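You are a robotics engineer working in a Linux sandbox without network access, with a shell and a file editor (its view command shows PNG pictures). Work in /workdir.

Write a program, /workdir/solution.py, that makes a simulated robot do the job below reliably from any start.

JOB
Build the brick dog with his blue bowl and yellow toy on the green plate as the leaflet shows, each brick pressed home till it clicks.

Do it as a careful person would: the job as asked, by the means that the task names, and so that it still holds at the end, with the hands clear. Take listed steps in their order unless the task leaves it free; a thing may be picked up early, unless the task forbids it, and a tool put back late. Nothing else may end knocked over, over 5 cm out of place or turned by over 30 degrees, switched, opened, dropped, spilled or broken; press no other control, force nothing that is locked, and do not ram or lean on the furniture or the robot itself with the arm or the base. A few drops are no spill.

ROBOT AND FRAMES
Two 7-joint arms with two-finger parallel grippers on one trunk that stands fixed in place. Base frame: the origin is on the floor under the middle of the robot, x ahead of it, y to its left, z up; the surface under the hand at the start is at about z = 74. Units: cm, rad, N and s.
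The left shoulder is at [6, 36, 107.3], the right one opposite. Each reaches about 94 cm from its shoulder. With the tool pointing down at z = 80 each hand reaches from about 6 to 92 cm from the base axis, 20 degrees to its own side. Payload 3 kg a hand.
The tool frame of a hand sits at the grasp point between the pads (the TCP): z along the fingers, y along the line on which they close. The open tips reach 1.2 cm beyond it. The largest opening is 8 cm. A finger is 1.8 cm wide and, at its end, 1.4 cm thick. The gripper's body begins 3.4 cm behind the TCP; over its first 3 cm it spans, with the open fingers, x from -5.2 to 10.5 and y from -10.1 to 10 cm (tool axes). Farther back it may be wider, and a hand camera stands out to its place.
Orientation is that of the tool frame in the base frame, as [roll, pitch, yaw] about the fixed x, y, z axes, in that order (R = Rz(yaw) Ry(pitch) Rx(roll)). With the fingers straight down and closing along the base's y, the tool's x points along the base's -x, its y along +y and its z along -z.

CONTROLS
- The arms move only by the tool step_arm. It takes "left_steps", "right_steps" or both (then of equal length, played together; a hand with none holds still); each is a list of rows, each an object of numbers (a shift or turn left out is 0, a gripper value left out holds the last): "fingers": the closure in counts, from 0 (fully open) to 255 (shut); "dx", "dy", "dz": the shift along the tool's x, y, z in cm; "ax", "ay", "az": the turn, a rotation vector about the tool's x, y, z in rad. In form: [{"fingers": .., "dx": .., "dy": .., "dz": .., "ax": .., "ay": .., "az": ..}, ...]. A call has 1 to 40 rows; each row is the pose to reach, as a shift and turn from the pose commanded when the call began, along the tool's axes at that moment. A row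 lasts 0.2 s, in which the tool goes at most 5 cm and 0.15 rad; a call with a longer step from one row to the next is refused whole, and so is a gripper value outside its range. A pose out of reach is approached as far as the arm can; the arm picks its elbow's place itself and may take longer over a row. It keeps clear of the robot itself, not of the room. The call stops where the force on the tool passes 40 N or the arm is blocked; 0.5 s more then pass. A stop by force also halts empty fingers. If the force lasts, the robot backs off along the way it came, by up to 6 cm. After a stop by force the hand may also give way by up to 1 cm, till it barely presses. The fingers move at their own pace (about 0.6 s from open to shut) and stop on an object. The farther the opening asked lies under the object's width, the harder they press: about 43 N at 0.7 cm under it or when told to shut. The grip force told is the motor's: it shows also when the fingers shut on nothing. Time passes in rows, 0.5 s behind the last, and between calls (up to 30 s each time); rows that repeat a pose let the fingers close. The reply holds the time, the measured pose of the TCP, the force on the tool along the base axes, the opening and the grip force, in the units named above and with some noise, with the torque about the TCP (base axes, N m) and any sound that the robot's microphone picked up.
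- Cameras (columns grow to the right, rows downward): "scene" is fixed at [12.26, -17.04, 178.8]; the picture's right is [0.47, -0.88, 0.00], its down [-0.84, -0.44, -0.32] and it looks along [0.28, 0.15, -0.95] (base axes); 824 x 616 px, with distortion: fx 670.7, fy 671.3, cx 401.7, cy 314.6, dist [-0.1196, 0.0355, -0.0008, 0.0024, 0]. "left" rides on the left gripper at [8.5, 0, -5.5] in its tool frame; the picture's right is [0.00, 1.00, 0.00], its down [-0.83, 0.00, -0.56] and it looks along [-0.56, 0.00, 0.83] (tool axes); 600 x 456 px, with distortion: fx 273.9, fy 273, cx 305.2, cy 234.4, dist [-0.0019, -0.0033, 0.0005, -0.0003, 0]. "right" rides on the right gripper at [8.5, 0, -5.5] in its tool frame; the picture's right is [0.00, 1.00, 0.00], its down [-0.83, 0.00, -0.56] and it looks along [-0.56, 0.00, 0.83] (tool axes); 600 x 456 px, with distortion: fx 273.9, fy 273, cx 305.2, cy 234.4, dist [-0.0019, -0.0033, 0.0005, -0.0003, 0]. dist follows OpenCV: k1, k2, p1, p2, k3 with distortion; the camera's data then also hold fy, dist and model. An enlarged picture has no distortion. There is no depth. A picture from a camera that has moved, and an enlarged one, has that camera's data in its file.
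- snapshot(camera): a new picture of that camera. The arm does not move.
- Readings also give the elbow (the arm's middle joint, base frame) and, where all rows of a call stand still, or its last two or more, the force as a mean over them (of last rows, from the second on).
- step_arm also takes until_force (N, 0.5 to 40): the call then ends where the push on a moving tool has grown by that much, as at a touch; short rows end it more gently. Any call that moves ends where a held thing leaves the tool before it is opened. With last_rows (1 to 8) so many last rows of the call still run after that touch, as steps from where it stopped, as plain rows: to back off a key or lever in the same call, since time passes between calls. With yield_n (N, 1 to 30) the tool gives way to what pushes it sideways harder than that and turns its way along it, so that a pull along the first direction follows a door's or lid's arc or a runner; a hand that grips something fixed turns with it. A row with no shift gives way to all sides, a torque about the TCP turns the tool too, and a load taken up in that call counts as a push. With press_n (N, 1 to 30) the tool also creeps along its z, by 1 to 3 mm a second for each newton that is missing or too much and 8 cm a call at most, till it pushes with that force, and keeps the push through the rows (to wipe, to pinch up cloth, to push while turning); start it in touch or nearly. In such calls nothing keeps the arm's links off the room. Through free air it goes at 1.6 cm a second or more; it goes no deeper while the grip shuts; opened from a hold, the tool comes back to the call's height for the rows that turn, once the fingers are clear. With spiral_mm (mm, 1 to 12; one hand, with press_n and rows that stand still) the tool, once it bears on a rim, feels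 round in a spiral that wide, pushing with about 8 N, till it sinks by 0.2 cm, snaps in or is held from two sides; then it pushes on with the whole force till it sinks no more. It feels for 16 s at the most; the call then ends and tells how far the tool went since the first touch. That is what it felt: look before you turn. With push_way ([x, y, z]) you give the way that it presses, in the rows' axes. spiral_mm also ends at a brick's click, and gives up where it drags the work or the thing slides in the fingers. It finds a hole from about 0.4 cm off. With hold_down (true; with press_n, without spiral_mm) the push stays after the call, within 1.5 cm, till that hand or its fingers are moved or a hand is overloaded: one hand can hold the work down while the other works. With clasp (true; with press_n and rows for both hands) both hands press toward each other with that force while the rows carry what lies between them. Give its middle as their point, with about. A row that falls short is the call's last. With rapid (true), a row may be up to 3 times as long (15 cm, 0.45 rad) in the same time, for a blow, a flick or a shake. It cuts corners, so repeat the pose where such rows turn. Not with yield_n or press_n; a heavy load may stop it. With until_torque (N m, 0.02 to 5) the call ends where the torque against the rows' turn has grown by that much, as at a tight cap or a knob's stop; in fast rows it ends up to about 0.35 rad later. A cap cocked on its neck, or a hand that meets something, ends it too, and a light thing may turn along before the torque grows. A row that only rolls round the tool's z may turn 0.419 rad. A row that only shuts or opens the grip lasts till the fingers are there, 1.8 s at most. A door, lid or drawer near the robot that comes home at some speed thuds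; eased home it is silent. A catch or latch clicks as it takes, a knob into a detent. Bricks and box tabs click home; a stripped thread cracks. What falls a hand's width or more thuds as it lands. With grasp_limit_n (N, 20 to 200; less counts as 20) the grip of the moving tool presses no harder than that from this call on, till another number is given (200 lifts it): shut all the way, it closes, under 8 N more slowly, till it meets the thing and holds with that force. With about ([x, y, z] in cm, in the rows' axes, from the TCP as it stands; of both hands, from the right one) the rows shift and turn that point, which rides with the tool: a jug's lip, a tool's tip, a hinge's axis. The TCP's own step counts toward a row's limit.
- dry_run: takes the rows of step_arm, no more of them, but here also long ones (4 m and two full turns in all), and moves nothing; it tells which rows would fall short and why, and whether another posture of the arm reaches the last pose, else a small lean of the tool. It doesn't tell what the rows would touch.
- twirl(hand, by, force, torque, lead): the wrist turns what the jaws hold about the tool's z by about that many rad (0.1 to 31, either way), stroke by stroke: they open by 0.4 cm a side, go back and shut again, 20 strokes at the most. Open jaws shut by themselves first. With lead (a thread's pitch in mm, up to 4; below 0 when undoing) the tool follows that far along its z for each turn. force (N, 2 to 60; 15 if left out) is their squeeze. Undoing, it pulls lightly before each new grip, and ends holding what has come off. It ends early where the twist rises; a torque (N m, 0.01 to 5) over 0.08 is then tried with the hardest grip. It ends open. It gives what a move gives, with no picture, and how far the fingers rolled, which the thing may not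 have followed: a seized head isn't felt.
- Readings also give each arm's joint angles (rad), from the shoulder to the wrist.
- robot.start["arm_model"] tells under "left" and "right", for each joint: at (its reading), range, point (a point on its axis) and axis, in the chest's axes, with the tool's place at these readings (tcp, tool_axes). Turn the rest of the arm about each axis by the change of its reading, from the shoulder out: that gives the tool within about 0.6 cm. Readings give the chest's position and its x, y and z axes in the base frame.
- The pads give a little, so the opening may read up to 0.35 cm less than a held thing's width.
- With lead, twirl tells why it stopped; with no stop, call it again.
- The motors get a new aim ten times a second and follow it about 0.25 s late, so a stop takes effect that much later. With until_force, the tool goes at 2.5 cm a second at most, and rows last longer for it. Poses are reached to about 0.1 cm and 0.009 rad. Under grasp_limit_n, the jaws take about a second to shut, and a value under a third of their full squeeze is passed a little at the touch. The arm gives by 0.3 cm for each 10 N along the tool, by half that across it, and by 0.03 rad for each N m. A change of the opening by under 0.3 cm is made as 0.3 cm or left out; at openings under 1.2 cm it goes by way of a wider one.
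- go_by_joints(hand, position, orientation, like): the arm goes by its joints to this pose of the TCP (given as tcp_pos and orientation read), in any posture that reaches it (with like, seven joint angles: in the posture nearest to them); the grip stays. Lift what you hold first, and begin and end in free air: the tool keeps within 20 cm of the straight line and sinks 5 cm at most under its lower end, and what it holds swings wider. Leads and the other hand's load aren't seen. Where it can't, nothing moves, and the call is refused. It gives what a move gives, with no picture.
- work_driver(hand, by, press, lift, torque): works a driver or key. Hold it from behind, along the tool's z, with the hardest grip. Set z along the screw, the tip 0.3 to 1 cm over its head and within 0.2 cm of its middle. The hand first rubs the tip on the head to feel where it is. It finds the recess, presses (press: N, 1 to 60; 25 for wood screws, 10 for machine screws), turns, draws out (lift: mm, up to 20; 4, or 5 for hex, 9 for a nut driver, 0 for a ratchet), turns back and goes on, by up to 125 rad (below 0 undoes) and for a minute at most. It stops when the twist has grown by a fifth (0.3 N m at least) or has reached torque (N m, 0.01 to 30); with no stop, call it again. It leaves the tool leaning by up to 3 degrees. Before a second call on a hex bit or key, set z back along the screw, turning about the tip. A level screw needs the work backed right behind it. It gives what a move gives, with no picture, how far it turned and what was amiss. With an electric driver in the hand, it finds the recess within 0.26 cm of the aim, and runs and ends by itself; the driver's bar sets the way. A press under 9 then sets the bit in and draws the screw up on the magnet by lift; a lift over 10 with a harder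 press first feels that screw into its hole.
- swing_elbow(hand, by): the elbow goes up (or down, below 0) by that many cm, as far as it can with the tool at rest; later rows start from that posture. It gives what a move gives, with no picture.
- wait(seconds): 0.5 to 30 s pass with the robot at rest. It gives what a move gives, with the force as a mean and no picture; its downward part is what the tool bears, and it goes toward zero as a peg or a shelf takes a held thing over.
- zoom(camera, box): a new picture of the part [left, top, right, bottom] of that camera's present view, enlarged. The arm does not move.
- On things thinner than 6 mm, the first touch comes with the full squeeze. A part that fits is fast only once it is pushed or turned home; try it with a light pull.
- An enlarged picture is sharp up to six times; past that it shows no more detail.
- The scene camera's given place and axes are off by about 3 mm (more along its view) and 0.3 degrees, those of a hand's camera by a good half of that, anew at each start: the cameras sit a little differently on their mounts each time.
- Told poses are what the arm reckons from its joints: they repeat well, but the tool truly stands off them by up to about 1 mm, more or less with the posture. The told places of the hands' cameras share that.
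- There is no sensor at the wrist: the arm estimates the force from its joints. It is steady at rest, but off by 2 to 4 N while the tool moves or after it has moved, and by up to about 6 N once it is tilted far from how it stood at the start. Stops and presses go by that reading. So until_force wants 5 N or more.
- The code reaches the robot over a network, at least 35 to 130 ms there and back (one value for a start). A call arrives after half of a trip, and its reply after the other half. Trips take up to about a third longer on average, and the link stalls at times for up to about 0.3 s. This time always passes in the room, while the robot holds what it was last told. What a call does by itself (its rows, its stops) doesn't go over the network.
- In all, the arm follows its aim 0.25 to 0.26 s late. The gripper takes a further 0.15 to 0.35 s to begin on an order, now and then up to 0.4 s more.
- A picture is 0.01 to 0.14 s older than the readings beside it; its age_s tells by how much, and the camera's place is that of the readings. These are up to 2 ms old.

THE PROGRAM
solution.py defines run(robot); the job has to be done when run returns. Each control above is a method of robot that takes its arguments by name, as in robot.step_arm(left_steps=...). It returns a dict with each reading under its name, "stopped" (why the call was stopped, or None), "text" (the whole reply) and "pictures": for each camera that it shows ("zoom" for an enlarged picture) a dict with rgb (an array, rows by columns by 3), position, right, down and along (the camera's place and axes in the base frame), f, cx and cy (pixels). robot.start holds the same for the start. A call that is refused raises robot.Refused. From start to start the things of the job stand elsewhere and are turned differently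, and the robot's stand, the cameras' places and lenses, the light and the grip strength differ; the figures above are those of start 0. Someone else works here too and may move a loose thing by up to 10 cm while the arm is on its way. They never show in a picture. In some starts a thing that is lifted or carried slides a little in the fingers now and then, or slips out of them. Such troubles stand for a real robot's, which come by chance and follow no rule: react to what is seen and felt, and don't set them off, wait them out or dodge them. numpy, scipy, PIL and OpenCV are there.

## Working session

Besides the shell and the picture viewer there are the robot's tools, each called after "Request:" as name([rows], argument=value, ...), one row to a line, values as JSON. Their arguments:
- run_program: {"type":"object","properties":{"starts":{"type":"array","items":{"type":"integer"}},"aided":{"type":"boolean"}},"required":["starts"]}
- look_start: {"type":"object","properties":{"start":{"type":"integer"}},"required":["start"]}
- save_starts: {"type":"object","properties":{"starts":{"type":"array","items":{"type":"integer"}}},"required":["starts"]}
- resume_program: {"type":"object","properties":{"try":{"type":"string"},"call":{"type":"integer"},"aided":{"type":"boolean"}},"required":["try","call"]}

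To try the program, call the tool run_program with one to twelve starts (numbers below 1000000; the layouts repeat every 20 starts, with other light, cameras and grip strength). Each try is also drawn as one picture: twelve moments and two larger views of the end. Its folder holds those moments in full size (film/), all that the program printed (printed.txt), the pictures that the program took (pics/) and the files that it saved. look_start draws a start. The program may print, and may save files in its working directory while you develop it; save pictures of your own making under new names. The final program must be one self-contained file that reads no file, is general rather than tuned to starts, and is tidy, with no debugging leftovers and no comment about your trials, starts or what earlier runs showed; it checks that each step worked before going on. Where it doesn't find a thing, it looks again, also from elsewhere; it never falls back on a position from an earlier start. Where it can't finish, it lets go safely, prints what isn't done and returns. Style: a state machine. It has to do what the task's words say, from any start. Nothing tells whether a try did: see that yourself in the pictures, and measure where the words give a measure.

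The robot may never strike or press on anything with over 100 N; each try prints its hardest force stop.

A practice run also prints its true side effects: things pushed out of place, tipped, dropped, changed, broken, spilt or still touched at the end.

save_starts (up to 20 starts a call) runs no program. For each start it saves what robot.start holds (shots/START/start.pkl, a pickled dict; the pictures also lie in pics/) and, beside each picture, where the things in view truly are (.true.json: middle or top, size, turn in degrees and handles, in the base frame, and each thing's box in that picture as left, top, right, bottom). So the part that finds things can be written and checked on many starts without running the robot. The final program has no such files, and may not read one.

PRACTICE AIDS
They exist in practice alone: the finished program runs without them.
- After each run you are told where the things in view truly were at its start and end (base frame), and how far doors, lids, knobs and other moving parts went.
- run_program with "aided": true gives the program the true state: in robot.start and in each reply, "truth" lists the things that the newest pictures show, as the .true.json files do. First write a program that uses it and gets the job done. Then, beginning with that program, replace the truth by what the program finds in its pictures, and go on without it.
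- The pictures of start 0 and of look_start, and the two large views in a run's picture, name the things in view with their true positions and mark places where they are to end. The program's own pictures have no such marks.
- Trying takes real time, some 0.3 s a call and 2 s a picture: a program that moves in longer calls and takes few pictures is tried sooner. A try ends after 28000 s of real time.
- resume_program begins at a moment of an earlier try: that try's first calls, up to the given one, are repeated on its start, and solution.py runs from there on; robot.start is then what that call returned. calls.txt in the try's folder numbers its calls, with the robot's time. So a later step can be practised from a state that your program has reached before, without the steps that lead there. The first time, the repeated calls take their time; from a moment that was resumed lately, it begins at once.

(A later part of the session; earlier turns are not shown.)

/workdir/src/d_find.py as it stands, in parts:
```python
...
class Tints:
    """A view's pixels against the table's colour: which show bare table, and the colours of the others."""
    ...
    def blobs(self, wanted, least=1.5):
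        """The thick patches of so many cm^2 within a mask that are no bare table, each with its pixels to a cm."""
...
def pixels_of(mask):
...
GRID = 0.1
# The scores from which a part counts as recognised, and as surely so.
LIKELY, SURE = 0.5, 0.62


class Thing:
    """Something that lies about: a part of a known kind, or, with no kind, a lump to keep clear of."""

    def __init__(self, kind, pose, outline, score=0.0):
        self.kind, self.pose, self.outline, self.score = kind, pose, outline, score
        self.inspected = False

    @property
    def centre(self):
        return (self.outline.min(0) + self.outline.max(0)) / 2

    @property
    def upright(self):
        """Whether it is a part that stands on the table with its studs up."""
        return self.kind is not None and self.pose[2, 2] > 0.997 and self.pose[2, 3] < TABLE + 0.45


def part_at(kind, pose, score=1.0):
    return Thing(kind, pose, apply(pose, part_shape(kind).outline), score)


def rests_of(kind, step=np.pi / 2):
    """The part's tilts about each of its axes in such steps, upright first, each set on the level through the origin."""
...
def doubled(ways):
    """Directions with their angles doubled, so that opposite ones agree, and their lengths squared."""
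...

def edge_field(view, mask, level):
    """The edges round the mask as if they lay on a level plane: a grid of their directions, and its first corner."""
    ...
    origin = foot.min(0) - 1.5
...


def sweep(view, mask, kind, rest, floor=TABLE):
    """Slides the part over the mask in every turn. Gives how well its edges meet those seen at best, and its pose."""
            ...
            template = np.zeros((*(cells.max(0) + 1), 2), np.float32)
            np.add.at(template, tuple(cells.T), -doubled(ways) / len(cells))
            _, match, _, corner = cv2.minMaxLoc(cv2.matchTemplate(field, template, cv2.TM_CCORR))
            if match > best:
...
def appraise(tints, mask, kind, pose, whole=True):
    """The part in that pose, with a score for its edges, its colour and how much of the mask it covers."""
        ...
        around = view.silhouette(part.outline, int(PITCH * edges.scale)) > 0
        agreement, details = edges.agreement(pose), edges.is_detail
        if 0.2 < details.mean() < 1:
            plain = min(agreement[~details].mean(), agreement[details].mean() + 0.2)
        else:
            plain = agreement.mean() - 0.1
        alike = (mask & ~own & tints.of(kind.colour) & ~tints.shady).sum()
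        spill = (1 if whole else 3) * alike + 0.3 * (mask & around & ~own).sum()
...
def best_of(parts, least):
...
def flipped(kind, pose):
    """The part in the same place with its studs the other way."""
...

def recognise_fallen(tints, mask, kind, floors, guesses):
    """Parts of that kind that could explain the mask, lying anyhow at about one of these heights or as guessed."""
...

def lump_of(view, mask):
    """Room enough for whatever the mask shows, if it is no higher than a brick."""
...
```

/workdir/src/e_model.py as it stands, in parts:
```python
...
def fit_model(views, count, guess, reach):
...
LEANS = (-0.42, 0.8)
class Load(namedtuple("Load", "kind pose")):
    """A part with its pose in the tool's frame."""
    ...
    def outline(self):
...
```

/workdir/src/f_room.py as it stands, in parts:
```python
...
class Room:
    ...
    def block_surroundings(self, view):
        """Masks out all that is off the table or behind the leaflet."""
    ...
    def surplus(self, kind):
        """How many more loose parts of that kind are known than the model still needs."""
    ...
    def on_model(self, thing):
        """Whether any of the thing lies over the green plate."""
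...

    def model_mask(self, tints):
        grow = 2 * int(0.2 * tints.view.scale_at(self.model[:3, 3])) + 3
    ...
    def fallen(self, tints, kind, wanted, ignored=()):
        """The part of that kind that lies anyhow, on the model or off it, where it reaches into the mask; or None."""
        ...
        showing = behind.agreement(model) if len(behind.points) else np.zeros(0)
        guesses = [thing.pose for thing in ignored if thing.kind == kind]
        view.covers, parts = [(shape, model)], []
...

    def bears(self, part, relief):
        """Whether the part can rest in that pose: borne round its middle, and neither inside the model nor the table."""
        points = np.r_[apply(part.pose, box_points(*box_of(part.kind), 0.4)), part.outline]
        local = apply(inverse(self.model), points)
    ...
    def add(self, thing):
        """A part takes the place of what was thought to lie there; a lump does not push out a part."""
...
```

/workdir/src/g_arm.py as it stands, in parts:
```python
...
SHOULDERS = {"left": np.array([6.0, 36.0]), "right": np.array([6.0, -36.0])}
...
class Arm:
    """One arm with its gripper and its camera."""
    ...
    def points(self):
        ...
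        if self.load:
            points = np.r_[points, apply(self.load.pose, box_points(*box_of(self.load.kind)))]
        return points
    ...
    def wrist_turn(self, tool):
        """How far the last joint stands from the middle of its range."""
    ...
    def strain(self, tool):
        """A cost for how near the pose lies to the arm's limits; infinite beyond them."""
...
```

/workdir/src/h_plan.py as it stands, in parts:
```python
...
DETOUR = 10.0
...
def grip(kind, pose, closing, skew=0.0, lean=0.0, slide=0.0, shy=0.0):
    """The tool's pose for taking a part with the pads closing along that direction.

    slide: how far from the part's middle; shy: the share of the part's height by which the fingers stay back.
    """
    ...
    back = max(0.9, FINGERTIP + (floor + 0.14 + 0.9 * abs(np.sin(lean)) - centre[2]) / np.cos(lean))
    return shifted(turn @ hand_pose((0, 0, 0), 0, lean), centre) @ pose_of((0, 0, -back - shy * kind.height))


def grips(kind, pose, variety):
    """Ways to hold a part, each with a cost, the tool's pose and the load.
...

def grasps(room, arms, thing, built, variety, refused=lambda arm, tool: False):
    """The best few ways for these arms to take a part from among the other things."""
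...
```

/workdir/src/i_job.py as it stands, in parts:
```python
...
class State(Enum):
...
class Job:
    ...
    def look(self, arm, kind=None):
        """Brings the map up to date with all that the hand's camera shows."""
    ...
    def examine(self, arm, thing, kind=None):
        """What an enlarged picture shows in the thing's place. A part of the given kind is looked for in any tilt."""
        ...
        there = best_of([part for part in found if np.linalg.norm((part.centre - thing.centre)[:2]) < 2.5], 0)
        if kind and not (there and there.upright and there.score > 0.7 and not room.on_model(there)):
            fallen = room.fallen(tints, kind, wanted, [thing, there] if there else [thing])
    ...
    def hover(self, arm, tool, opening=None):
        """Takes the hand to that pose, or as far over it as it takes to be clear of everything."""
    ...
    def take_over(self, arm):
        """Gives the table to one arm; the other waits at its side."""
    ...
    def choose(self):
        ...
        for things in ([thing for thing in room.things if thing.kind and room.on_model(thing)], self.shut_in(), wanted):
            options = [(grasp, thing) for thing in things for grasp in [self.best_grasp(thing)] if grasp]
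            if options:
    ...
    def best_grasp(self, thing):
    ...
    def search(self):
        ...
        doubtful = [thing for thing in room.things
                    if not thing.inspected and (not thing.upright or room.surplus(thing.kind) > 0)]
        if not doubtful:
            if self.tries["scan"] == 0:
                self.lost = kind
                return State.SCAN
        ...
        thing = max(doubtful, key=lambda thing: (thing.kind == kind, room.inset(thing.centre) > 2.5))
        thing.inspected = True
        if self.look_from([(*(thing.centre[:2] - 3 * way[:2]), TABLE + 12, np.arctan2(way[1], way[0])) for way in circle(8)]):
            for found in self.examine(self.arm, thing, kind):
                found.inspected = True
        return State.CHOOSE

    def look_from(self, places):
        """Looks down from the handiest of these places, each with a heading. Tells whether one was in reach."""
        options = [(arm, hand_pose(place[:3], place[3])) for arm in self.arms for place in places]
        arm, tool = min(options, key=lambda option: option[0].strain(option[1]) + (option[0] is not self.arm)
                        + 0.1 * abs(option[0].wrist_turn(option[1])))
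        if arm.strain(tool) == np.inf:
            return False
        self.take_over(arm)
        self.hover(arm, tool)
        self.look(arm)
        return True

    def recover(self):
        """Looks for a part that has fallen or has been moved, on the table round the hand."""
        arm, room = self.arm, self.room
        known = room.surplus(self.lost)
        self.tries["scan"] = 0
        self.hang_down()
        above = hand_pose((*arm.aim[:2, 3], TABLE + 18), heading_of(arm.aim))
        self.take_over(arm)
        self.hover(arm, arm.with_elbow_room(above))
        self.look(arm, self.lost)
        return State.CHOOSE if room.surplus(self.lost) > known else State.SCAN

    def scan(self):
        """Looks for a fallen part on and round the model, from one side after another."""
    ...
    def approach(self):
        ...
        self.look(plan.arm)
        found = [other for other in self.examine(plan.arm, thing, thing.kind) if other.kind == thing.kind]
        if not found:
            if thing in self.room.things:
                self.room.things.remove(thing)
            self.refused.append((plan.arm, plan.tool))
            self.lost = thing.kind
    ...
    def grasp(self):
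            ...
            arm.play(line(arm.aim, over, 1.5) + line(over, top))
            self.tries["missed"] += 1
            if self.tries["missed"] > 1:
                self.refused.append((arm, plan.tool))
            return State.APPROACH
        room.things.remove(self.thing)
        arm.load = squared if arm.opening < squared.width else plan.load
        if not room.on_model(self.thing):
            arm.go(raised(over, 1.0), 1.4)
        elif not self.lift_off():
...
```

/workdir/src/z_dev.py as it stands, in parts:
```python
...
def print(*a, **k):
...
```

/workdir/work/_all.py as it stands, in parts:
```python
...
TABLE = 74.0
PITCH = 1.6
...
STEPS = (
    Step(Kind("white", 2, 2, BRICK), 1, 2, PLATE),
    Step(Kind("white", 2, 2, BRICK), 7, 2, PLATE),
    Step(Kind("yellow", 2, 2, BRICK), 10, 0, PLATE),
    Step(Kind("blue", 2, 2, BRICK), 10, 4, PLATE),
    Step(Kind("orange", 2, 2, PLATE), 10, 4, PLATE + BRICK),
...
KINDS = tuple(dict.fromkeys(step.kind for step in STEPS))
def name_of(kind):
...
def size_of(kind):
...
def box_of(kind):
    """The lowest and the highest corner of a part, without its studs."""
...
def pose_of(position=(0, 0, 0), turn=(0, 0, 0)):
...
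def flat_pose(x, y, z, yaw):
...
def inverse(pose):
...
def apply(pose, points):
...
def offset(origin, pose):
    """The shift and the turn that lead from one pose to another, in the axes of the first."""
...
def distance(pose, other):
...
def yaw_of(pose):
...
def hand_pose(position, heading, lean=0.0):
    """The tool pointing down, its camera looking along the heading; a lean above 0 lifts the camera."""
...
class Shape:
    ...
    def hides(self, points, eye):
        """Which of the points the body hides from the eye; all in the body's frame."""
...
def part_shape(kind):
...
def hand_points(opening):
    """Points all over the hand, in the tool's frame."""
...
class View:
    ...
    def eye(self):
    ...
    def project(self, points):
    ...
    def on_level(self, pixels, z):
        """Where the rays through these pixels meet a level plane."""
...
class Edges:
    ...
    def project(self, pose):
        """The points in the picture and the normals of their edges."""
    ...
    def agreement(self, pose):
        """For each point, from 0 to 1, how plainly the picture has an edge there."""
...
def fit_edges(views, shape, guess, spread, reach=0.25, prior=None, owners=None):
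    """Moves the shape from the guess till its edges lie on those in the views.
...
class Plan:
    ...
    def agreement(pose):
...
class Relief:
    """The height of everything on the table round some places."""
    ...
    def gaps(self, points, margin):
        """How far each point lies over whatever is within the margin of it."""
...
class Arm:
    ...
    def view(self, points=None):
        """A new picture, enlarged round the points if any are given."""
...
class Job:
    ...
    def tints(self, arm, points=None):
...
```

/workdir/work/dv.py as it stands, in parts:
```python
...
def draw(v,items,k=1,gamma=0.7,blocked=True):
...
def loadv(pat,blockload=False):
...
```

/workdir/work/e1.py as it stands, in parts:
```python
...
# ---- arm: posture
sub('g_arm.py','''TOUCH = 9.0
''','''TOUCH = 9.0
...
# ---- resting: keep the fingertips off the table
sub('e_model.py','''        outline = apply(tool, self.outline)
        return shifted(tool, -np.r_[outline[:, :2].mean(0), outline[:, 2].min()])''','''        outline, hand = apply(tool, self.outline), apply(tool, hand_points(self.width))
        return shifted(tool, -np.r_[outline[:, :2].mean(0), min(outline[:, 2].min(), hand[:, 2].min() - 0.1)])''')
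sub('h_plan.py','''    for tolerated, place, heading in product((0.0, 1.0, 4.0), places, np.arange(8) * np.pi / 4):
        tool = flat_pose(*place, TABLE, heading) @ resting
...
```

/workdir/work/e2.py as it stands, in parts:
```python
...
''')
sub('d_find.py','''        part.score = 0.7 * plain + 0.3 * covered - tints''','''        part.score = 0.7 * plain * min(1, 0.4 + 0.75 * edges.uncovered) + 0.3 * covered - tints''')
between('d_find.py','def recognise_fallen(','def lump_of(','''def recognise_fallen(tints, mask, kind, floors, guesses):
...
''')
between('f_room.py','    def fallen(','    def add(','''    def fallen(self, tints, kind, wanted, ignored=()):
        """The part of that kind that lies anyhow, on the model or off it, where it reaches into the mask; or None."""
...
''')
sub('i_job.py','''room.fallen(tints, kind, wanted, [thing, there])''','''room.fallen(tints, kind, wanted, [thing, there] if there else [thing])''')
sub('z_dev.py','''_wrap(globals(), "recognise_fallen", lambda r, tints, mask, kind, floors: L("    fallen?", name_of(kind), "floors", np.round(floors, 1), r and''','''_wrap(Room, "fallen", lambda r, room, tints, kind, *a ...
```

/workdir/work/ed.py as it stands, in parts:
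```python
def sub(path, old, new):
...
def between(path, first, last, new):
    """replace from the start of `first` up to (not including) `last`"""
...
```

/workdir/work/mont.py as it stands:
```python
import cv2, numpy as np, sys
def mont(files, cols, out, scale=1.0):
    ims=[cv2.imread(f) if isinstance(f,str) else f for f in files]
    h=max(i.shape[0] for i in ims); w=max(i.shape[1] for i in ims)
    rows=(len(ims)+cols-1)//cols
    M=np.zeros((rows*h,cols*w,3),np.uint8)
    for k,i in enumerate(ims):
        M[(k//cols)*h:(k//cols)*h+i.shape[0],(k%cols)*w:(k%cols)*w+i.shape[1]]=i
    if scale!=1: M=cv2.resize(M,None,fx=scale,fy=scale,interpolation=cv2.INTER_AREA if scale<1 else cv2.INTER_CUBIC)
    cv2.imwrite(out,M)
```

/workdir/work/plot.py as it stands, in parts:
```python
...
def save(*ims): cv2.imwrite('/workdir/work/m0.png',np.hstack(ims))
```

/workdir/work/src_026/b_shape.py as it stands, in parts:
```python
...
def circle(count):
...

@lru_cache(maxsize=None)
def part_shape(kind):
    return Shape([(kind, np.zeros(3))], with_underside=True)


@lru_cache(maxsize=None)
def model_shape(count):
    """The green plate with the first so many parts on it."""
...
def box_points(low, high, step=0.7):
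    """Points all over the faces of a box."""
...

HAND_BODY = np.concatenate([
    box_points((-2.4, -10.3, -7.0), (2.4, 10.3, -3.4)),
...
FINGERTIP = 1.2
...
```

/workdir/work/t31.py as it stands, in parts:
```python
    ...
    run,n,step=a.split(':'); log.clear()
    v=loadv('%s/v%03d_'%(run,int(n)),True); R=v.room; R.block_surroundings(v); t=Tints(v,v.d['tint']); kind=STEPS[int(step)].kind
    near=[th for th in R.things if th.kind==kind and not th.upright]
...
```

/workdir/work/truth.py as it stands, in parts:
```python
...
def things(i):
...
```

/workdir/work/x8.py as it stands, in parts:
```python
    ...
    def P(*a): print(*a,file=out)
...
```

View /workdir/work/m0.png

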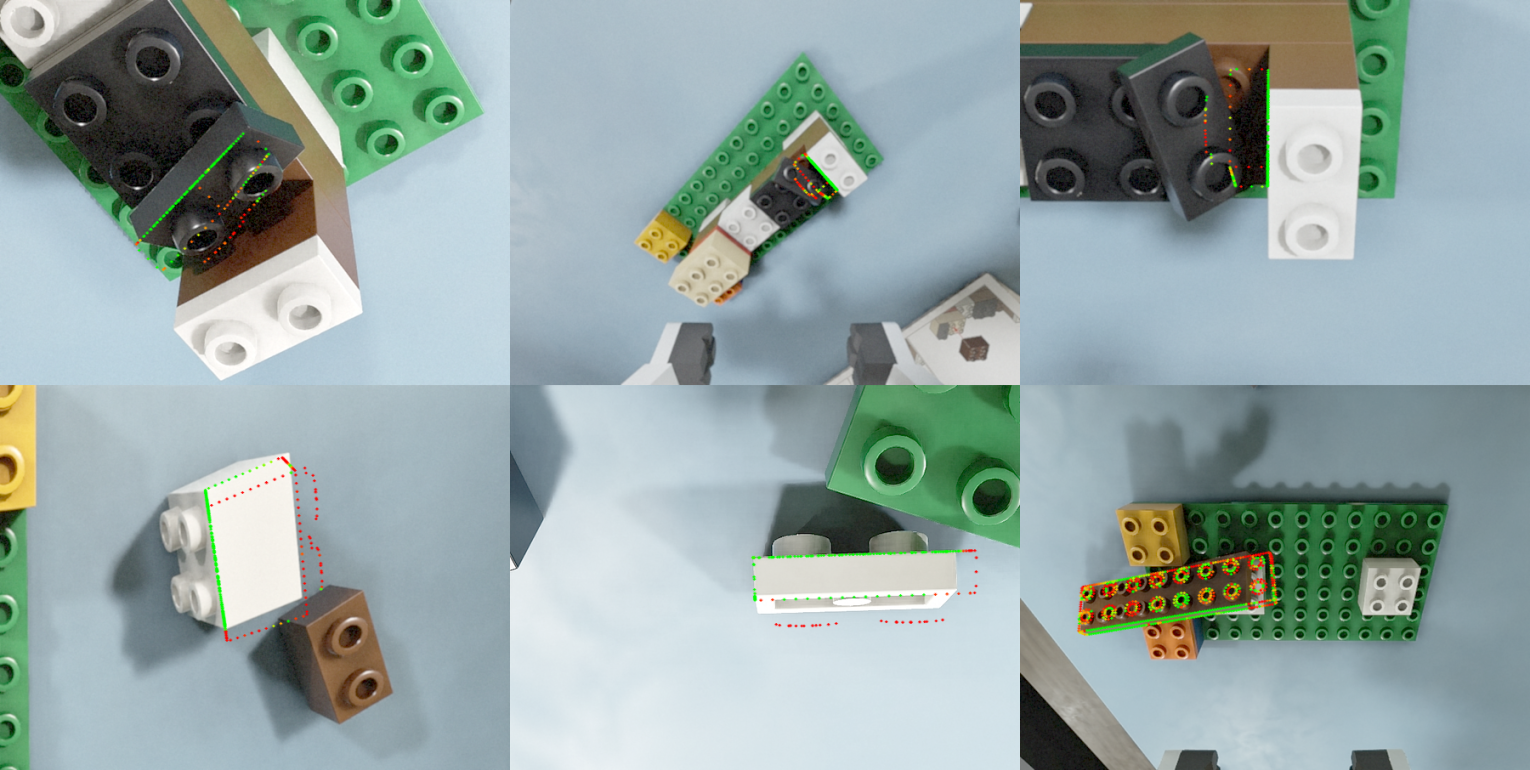

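```bash
cd /workdir/work; cat > e3.py <<'E'
from ed import *
sub('d_find.py','''def edge_field(view, mask, level):''','''def shares_of(places):
    """Weights under which edges that are seen end-on or behind each other count no more than their length."""
    return 1 / KDTree(places).query_ball_point(places, 0.11, return_length=True)


def edge_field(view, mask, level):''')
sub('d_find.py','''            np.add.at(template, tuple(cells.T), -doubled(ways) / len(cells))
''','''            shares = shares_of(places)
            np.add.at(template, tuple(cells.T), -doubled(ways) * shares[:, None] / (shares.sum() + 15))
''')
sub('d_find.py','''        agreement, details = edges.agreement(pose), edges.is_detail
        if 0.2 < details.mean() < 1:
            plain = min(agreement[~details].mean(), agreement[details].mean() + 0.2)
        else:
            plain = agreement.mean() - 0.1
''','''        agreement, shares = edges.agreement(pose), shares_of(edges.project(pose)[0] / edges.scale)
        if 0.2 < edges.is_detail.mean() < 1:
            plain = min(np.average(agreement, weights=shares * ~edges.is_detail),
                        np.average(agreement, weights=shares * edges.is_detail) + 0.2)
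        else:
            plain = np.average(agreement, weights=shares) - 0.1
''')
between('d_find.py','def recognise_fallen(','def lump_of(','''def near_misses(kind, pose):
    """Poses that the edges of a part in this one are easily mistaken for."""
    middle = pose_of((0, 0, kind.height / 2))
    turned = [pose @ middle @ pose_of(turn=turn) @ inverse(middle) for turn in np.r_[0.4 * np.eye(3), -0.4 * np.eye(3)]]
    return [flipped(kind, pose), *turned, *(pose @ pose_of((shift, 0, 0)) for shift in (-PITCH, PITCH) if kind.along > 2)]


def recognise_fallen(tints, mask, kind, floors, guesses, doubt):
    """The part of that kind that best explains the mask, lying anyhow at about one of these heights or as guessed.

    doubt gives what is to be taken off the score of a part for the place that it is in.
    """
    def fitted(pose):
        for reach in (0.25, 0.1):
            pose = fit_edges([tints.view], part_shape(kind), pose, np.repeat((0.6, 0.2), 3), reach).pose
        part = appraise(tints, mask, kind, pose)
        part.score -= doubt(part)
        return part

    swept = [sweep(tints.view, mask, kind, rest, floor) for floor in floors for rest in rests_of(kind, np.pi / 10)]
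    swept = [pose for _, pose in sorted(swept, key=lambda guess: -guess[0])[:12] if pose is not None]
    parts, tried = [fitted(pose) for pose in (*guesses, *swept, *(flipped(kind, pose) for pose in swept))], []
    for _ in range(5):
        fresh = [part for part in parts if all(np.abs(offset(part.pose, pose)).max() > 0.15 for pose in tried)]
        if not best_of(fresh, 0.25) or best_of(parts, 0.85):
            break
        tried.append(best_of(fresh, 0.25).pose)
        parts += [fitted(pose) for pose in near_misses(kind, tried[-1])]
    return best_of(parts, LIKELY)


''')
between('f_room.py','        guesses = [thing.pose for thing in ignored','    def bears(','''
        def doubt(part):
            local = inverse(part.pose)
            hidden = part_shape(kind).hides(apply(local @ model, behind.points), apply(local, view.eye))
            return max(0, showing[hidden].sum() / (hidden.sum() + 20) - 0.25) + 0.25 * (not self.bears(part, relief))

        view.covers, parts = [(shape, model)], []
        for patch, _ in tints.blobs(foreign, 1.0):
            if (patch & wanted).any():
                floors = relief.floors(view.eye, view.on_level(pixels_of(patch).mean(0), TABLE))
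                guesses = [thing.pose for thing in ignored if thing.kind == kind]
                parts.append(recognise_fallen(tints, patch, kind, floors, guesses, doubt))
        return best_of(filter(None, parts), LIKELY)

''')
E
python e3.py
cat > fb.py <<'E'
# fb.py cols scale run:n:step ... : fallen search (no former guess) with overlay
from dv import *
import sys,time
from multiprocessing import Pool
def one(a):
    run,n,step=a.split(':'); t0=time.time()
    v=loadv('%s/v%03d_'%(run,int(n)),True); R=v.room; R.block_surroundings(v); t=Tints(v,v.d['tint']); kind=STEPS[int(step)].kind
    R.things=[th for th in R.things if not (th.kind is None or not th.upright or th.kind==kind and R.on_model(th))]
    p=R.fallen(t,kind,t.filled,[])
    im=draw(v,[(part_shape(kind),p.pose)] if p else [],blocked=False,gamma=.5)
    cv2.putText(im,a[4:]+(' %.2f'%p.score if p else ' none'),(4,24),0,.9,(0,255,255),2,cv2.LINE_AA)
    return im,'%s %s %.0fs'%(a[4:],p and '%.2f %s %s'%(p.score,p.pose[:3,3].round(1),p.pose[:3,2].round(2)),time.time()-t0)
cv2.setNumThreads(1)
r=Pool(2).map(one,sys.argv[3:],1)
print('\n'.join(x[1] for x in r)); mont([x[0] for x in r],int(sys.argv[1]),'/workdir/work/m0.png',float(sys.argv[2]))
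E
export OMP_NUM_THREADS=1 OPENBLAS_NUM_THREADS=1; python fb.py 5 .52 026_start8:{209,211,216,218,220,223}:14 026_start13:109:7 026_start3:{203,196}:13 026_start3:154:11 026_start6:{75,80,83,86,88}:5 026_start11:{230,235,248,251}:16 026_start1:69:2
```

```text
start8:209:14 0.65 [59.2  3.3 75. ] [ 0.62  0.42 -0.66] 8s
start8:211:14 0.74 [41.9 -8.8 80. ] [-0.15  0.52  0.84] 6s
start8:216:14 0.56 [40.7 -6.9 83. ] [-0.01 -0.99  0.13] 7s
start8:218:14 0.74 [41.5 -8.9 79.8] [-0.14  0.49  0.86] 4s
start8:220:14 0.52 [40.6 -8.1 81.8] [-0.27 -0.85 -0.44] 4s
start8:223:14 0.55 [41.2 -8.2 81.8] [-0.03 -1.    0.02] 4s
start13:109:7 0.84 [38.5 -4.8 75.6] [ 0.51 -0.86 -0.  ] 5s
start3:203:13 0.79 [43.9 -0.4 76.1] [ 0.81  0.02 -0.58] 6s
start3:196:13 0.79 [43.7  0.8 75.2] [-0.76 -0.21 -0.62] 4s
start3:154:11 0.72 [ 51.2 -11.   74.4] [-0.05 -0.01  1.  ] 9s
start6:75:5 0.52 [ 36.7 -14.6  81.7] [ 0.01 -1.   -0.04] 14s
start6:80:5 0.63 [ 39.1 -14.   76.4] [-0.03  0.69  0.72] 21s
start6:83:5 0.80 [ 39.5 -14.   76.6] [-0.2   0.71  0.68] 14s
start6:86:5 0.60 [ 38.5 -14.2  76.6] [0.01 0.76 0.65] 17s
start6:88:5 0.81 [ 39.3 -14.2  76.7] [-0.18  0.73  0.65] 19s
start11:230:16 0.64 [ 41.7 -26.7  74.2] [-0.27 -0.17  0.95] 10s
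start11:235:16 None 2s
start11:248:16 None 5s
start11:251:16 0.64 [ 41.2 -27.   74.2] [-0.01  0.    1.  ] 11s
start1:69:2 None 3s
```

View /workdir/work/m0.png

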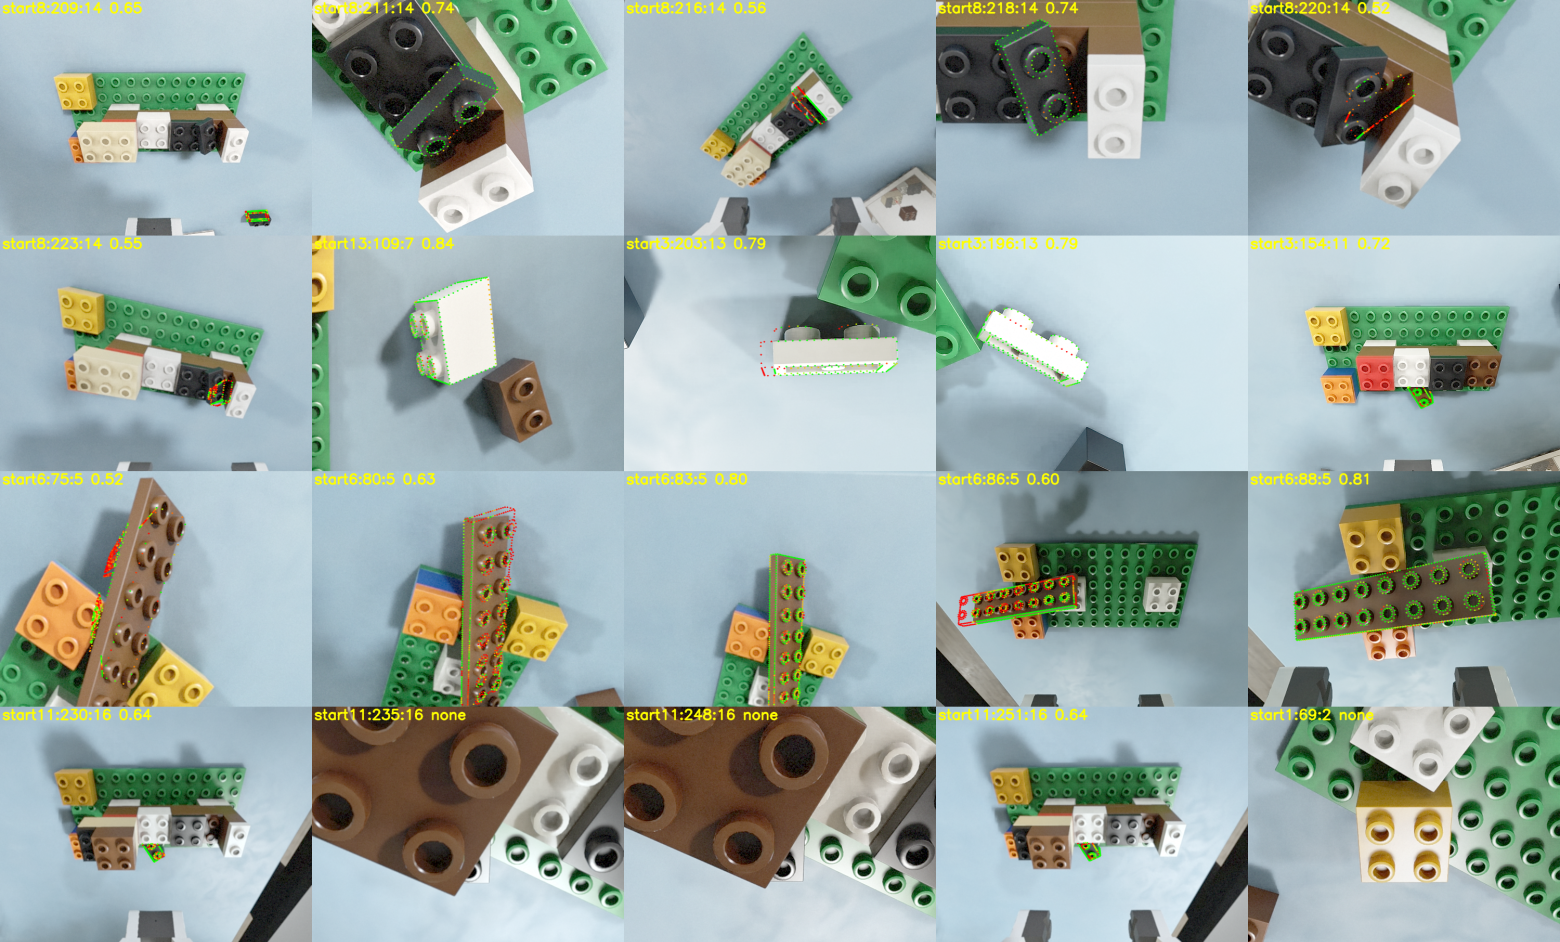

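```bash
cd /workdir/work; cat > e4.py <<'E'
from ed import *
sub('d_find.py','''# The scores from which a part counts as recognised, and as surely so.
LIKELY, SURE = 0.5, 0.62
''','''# The scores from which a part counts as recognised, as surely so, and as surely so even though it lies tilted.
LIKELY, SURE, CERTAIN = 0.5, 0.62, 0.7
''')
sub('d_find.py','''self.pose[2, 3] < TABLE + 0.45

''','''self.pose[2, 3] < TABLE + 0.45

    @property
    def placed(self):
        """Whether its pose is known well enough to reach for it."""
        return self.kind is not None and self.score > (LIKELY if self.upright else CERTAIN)

''')
sub('f_room.py','''    def model_mask(self, tints):''','''    def hidden_share(self, thing, eye):
        """How much of the thing the model hides from that place."""
        local = inverse(self.model)
        upper = thing.outline[thing.outline[:, 2] >= thing.centre[2]]
        return model_shape(self.built).hides(apply(local, upper), apply(local, eye)).mean()

    def model_mask(self, tints):''')
between('h_plan.py','def grips(kind, pose, variety):','def grasps(','''def closings(kind, pose, variety):
    """Directions in which the pads can close on a part: each with the part's axis, and the angle that is left to it."""
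    for axis, sign in product((1, 0, 2) if variety or kind.along == kind.across else (1,), (1, -1)):
        way = sign * pose[:3, axis]
        slope = np.arcsin(np.clip(way[2], -1, 1))
        for roll in {np.clip(slope, -0.45, 0.45), 0.0 if abs(slope) > 0.08 else slope}:
            if abs(slope - roll) < 0.5 and size_of(kind)[axis] < 7:
                yield np.r_[way[:2] * np.cos(roll) / np.cos(slope), np.sin(roll)], axis, abs(slope - roll)


def grips(kind, pose, variety):
    """Ways to hold a part, each with a cost, the tool's pose and the load.

    variety: 0 for straight across the dog alone; 1 for askew, leaning, by an end or crosswise too; 2 for all there is.
    """
    end = (kind.along - 2) * PITCH / 2
    skews = (0,) if kind.along > 3 else (0, -0.3, 0.3, -0.55, 0.55, -0.78, 0.78)[:(1, 5, 7)[variety]]
    leans = (0, 0.3, -0.25, 0.55, *LEANS)[:(1, 4, 6)[variety]]
    if kind.along > 3:
        slides = (0, -end / 2, end / 2, -end, end, -end - 1.4, end + 1.4)[:(1, 5, 7)[variety]]
    else:
        slides = (0, -0.7, 0.7, -1.4, 1.4)[:(1, 1, 5)[variety]]
    shies = (0, 0.3, 0.6)[:(1, 1, 3)[variety]]
    for closing, axis, misfit in closings(kind, pose, variety):
        part = pose @ flat_pose(0, 0, 0, np.pi / 2) if kind.along == kind.across and axis == 0 else pose
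        for skew, lean, slide, shy in product(skews, leans, slides if axis or kind.along < 4 else (0,), shies):
            tool = grip(kind, pose, closing, skew, lean, slide, shy)
            load = Load(kind, inverse(tool) @ part)
            bite = load.bite
            if load.outline[:, 2].min() > -3.0 and bite > 0.25:
                detours = 0 if load.ready else 1 + 0.6 * load.tilt_left if load.rights_itself else 2 if load.upside_down else 4
                awkward = 14 * abs(skew) + 8 * abs(lean) + 0.3 * abs(slide) + 4 * shy + 6 * misfit + 30 * max(0, 0.45 - bite)
                yield DETOUR * detours + awkward, tool, load


''')
sub('h_plan.py','''shy: the share of the part's height by which the fingers stay back.''','''shy: how far the fingers stay back.''')
sub('h_plan.py','''-back - shy * kind.height))''','''-back - shy))''')
sub('h_plan.py','''    """Directions in which the pads can close on a part: each with the part's axis, and the angle that is left to it."""''','''    """Directions in which the pads can close on a part, each with the part's axis and the angle between the two."""''')
sub('e_model.py','''    @property
    def ready(self):''','''    @property
    def bite(self):
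        """How deep the part reaches in between the pads, on the side where it is less."""
        points = apply(self.pose, part_points(self.kind))
        depths = np.minimum(FINGERTIP - points[:, 2], 1.2 - np.abs(points[:, 0]))
        across = points[:, 1] - points[:, 1].mean()
        return min(depths[side * across > 0.3 * np.ptp(across)].max() for side in (-1, 1))

    @property
    def ready(self):''')
sub('b_shape.py','''HAND_BODY = ''','''@lru_cache(maxsize=None)
def part_points(kind):
    return box_points(*box_of(kind), 0.4)


HAND_BODY = ''')
sub('f_room.py','''apply(part.pose, box_points(*box_of(part.kind), 0.4))''','''apply(part.pose, part_points(part.kind))''')
sub('g_arm.py','''apply(self.load.pose, box_points(*box_of(self.load.kind)))''','''apply(self.load.pose, part_points(self.load.kind))''')
# flow
sub('i_job.py','''            options = [(grasp, thing) for thing in things for grasp in [self.best_grasp(thing)] if grasp]''','''            options = [(grasp, thing) for thing in things if thing.placed for grasp in [self.best_grasp(thing)] if grasp]''')
sub('i_job.py','''there.score > 0.7 and''','''there.score > CERTAIN and''')
sub('i_job.py','''            if self.tries["scan"] == 0:
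                self.lost = kind''','''            if self.tries["scan"] < 4:
                self.lost = kind''')
between('i_job.py','''        thing.inspected = True
        if self.look_from(''','''    def recover(self):''','''        thing.inspected = True
        places = [hand_pose(thing.centre * [1, 1, 0] - 3 * way + [0, 0, max(TABLE + 12, thing.centre[2] + 8)],
                            np.arctan2(way[1], way[0])) for way in circle(8)]
        if self.look_from(places, thing):
            for found in self.examine(self.arm, thing, kind):
                found.inspected = True
        return State.CHOOSE

    def look_from(self, places, thing=None):
        """Looks from the handiest of these poses that shows the thing. Tells whether one was in reach."""
        def cost(option):
            arm, tool = option
            hidden = self.room.hidden_share(thing, (tool @ arm.mount)[:3, 3]) if thing else 0
            return arm.strain(tool) + (arm is not self.arm) + 0.1 * abs(arm.wrist_turn(tool)) + 8 * hidden

        arm, tool = min(product(self.arms, places), key=cost)
        if arm.strain(tool) == np.inf:
            return False
        self.take_over(arm)
        self.hover(arm, tool)
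        self.look(arm)
        return True

''')
sub('i_job.py','''        known = room.surplus(self.lost)
        if self.look_from([(*room.model[:2, 3], TABLE + 17, yaw_of(room.model) + turn)]):
            tints = self.tints(self.arm, apply(room.model, model_shape(room.built).outline * 1.3))
            room.model = fit_model([tints.view], room.built, room.model, 0.3).pose
            part = room.fallen(tints, self.lost, tints.filled)
            if part:
                room.add(part)
''','''        known = room.surplus(self.lost)
        if self.look_from([hand_pose((*room.model[:2, 3], TABLE + 17), yaw_of(room.model) + turn)]):
            tints = self.tints(self.arm, apply(room.model, model_shape(room.built).outline * 1.3))
            room.model = fit_model([tints.view], room.built, room.model, 0.3).pose
            part = room.fallen(tints, self.lost, tints.filled, [thing for thing in room.things if not thing.placed])
            if part and not any(thing.placed and distance(thing.pose, part.pose) < 2 for thing in room.things):
                room.add(part)
                part.inspected = False
                return State.CHOOSE
''')
sub('i_job.py','''        found = [other for other in self.examine(plan.arm, thing, thing.kind) if other.kind == thing.kind]
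        if not found:
            if thing in self.room.things:
                self.room.things.remove(thing)
''','''        if thing in self.room.things and self.room.hidden_share(thing, (plan.arm.tool @ plan.arm.mount)[:3, 3]) > 0.35:
            return State.GRASP
        found = [other for other in self.examine(plan.arm, thing, thing.kind) if other.kind == thing.kind and other.placed]
        if not found:
            if thing in self.room.things:
                self.room.things.remove(thing)
''')
sub('i_job.py','''            self.tries["missed"] += 1
            if self.tries["missed"] > 1:
                self.refused.append((arm, plan.tool))
            return State.APPROACH
''','''            self.tries["missed"] += 1
            if self.tries["missed"] > 1:
                self.refused.append((arm, plan.tool))
            if self.thing.upright and not room.on_model(self.thing):
                return State.APPROACH
            self.thing.score, self.thing.inspected = 0.0, False
            return State.SEARCH
''')
sub('i_job.py','''                    if not thing.inspected and (not thing.upright or room.surplus(thing.kind) > 0)]''','''                    if not thing.inspected and (not thing.upright or not thing.placed or room.surplus(thing.kind) > 0)]''')
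E
python e4.py; cat > t32.py <<'E'
from dv import *
import time
class R_: pass
def arms(v):
    out=[]
    for s in SHOULDERS:
        a=Arm.__new__(Arm); a.side=s; a.shoulder=SHOULDERS[s]; out.append(a)
    return out
for a in sys.argv[1:]:
    run,n,step=a.split(':')
    v=loadv('%s/v%03d_'%(run,int(n)),True); R=v.room; R.block_surroundings(v); t=Tints(v,v.d['tint']); kind=STEPS[int(step)].kind
    R.things=[th for th in R.things if not (th.kind is None or not th.upright or th.kind==kind and R.on_model(th))]
    p=R.fallen(t,kind,t.filled,[]); t0=time.time()
    gs=grasps(R,arms(v),p,R.built,2)
    print(a,'%.2f'%p.score,len(gs),'%.1fs'%(time.time()-t0))
    for g in gs[:2]: print('   %.1f'%g.cost,g.arm.side,'at',apply(inverse(R.model),g.tool[:3,3]).round(1),'z',g.tool[:3,2].round(2),'y',(R.model[:3,:3].T@g.tool[:3,1]).round(2),'open %.1f bite %.2f'%(g.opening,g.load.bite),g.load.pose[:3,3].round(1))
for k in KINDS:
    g=[x for x in grips(k,flat_pose(50,0,74,0),0)]; print(name_of(k),len(g),'%.2f %.2f'%(g[0][0],g[0][2].bite),end='; ')
E
python t32.py 026_start1:101:5 026_start6:88:5 026_start16:67:4 026_start8:211:14 026_start11:253:16 026_start3:200:13
```

```text
026_start1:101:5 0.87 8 0.2s
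   16.6 right at [-2.1  1.3  2.9] z [ 0.  0. -1.] y [ 0.55 -0.84 -0.  ] open 4.3 bite 0.41 [6.1 0.2 1.9]
   17.7 left at [-2.1  1.3  2.9] z [-0. -0. -1.] y [-0.55  0.84  0.  ] open 4.3 bite 0.41 [-6.1 -0.2  1.9]
026_start6:88:5 0.81 0 0.1s
026_start16:67:4 0.90 4 1.6s
   33.9 right at [7.9 1.9 3.4] z [-0.54 -0.47 -0.7 ] y [-0.92  0.38  0.04] open 5.5 bite 0.32 [ 0.1 -0.3  2.3]
   34.6 right at [8.  1.6 3.5] z [-0.54 -0.47 -0.7 ] y [-0.92  0.38  0.04] open 5.5 bite 0.37 [-0.1 -0.1  2.2]
026_start8:211:14 0.74 8 0.4s
   12.2 left at [-4.4 -0.2  7.5] z [ 0.  0. -1.] y [-0.27  0.96  0.01] open 4.8 bite 0.61 [0.4 0.  1.5]
   13.1 right at [-4.4 -0.2  7.5] z [ 0.  0. -1.] y [ 0.27 -0.96 -0.01] open 4.8 bite 0.61 [-0.4 -0.   1.5]
026_start11:253:16 0.84 8 1.2s
   19.7 left at [-1.1  5.8  3. ] z [ 0.42 -0.58 -0.7 ] y [-0.89 -0.47 -0.  ] open 3.2 bite 0.45 [0.3 0.  3.2]
   19.7 right at [-1.1  5.8  3. ] z [ 0.42 -0.58 -0.7 ] y [-0.89 -0.47 -0.  ] open 3.2 bite 0.45 [0.3 0.  3.2]
026_start3:200:13 0.95 8 0.8s
   50.6 left at [-9.5 -7.1  1.3] z [-0.   -0.01 -1.  ] y [0.96 0.28 0.01] open 5.0 bite 0.45 [ 1.3 -0.4  0.3]
   50.6 right at [-9.5 -7.1  1.3] z [-0.   -0.01 -1.  ] y [0.96 0.28 0.01] open 5.0 bite 0.45 [ 1.3 -0.4  0.3]
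white 2x2 brick 4 0.00 1.20; yellow 2x2 brick 4 0.00 1.20; blue 2x2 brick 4 0.00 1.20; orange 2x2 plate 4 0.00 0.50; brown 2x8 plate 2 0.00 0.50; brown 2x4 brick 2 0.00 1.20; brown 2x2 brick 4 0.00 1.20; black 2x2 plate 4 0.00 0.50; red 2x2 plate 4 0.00 0.50; brown 1x2 brick 2 0.00 1.20; beige 2x3 brick 2 0.00 1.20; white 1x2 plate 2 0.00 0.50; black 1x2 plate 2 0.00 0.50; black 1x2 brick 2 0.00 1.20; 
```

```bash
cd /workdir/work; cat > t33.py <<'E'
from dv import *
v=loadv('026_start6/v088',True); R=v.room; R.block_surroundings(v); t=Tints(v,v.d['tint']); kind=STEPS[5].kind
R.things=[th for th in R.things if not (th.kind is None or not th.upright or th.kind==kind and R.on_model(th))]
import os
if os.path.exists('p6.npy'): P=np.load('p6.npy')
else: P=R.fallen(t,kind,t.filled,[]).pose; np.save('p6.npy',P)
print(inverse(R.model)@P); print(list(closings(kind,P,2)))
rel=Relief(R,P[:3,3],5); G=list(grips(kind,P,2)); print(len(G))
out=[]
for c,tool,load in G:
    pts=apply(tool,hand_points(load.width+.8)); g=rel.gaps(pts,.2); i=g.argmin()
    out.append((g.min(),c,load.pose[0,3],load.width,hand_points(load.width+.8)[i],apply(inverse(R.model),pts[i])))
for o in sorted(out,key=lambda o:-o[0])[:6]: print(*[np.round(x,2) for x in o])
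E
python t33.py
```

```text
[[-0.926  0.02   0.378  7.987]
 [-0.283 -0.7   -0.656  0.457]
 [ 0.251 -0.714  0.653  2.755]
 [ 0.     0.     0.     1.   ]]
[(array([ 0.222,  0.873, -0.435]), 1, np.float64(0.34450693094863877)), (array([-0.222, -0.873,  0.435]), 1, np.float64(0.34450693094863877)), (array([-0.217,  0.874,  0.435]), 2, np.float64(0.2632062860046232)), (array([ 0.217, -0.874, -0.435]), 2, np.float64(0.2632062860046232))]
4
-1.99 24.83 -2.38 4.71 [-0.9  -4.15  1.2 ] [ 6.6  -3.83  1.1 ]
-2.2 18.01 -0.11 4.71 [-0.9   4.15  1.2 ] [ 7.31 -3.39  0.88]
-2.2 18.01 0.11 4.71 [-0.9  -4.15  1.2 ] [ 9.11 -3.33  0.88]
-2.7 22.5 -0.12 4.71 [-0.9  -4.15  1.2 ] [ 8.62 -3.1   0.38]
```

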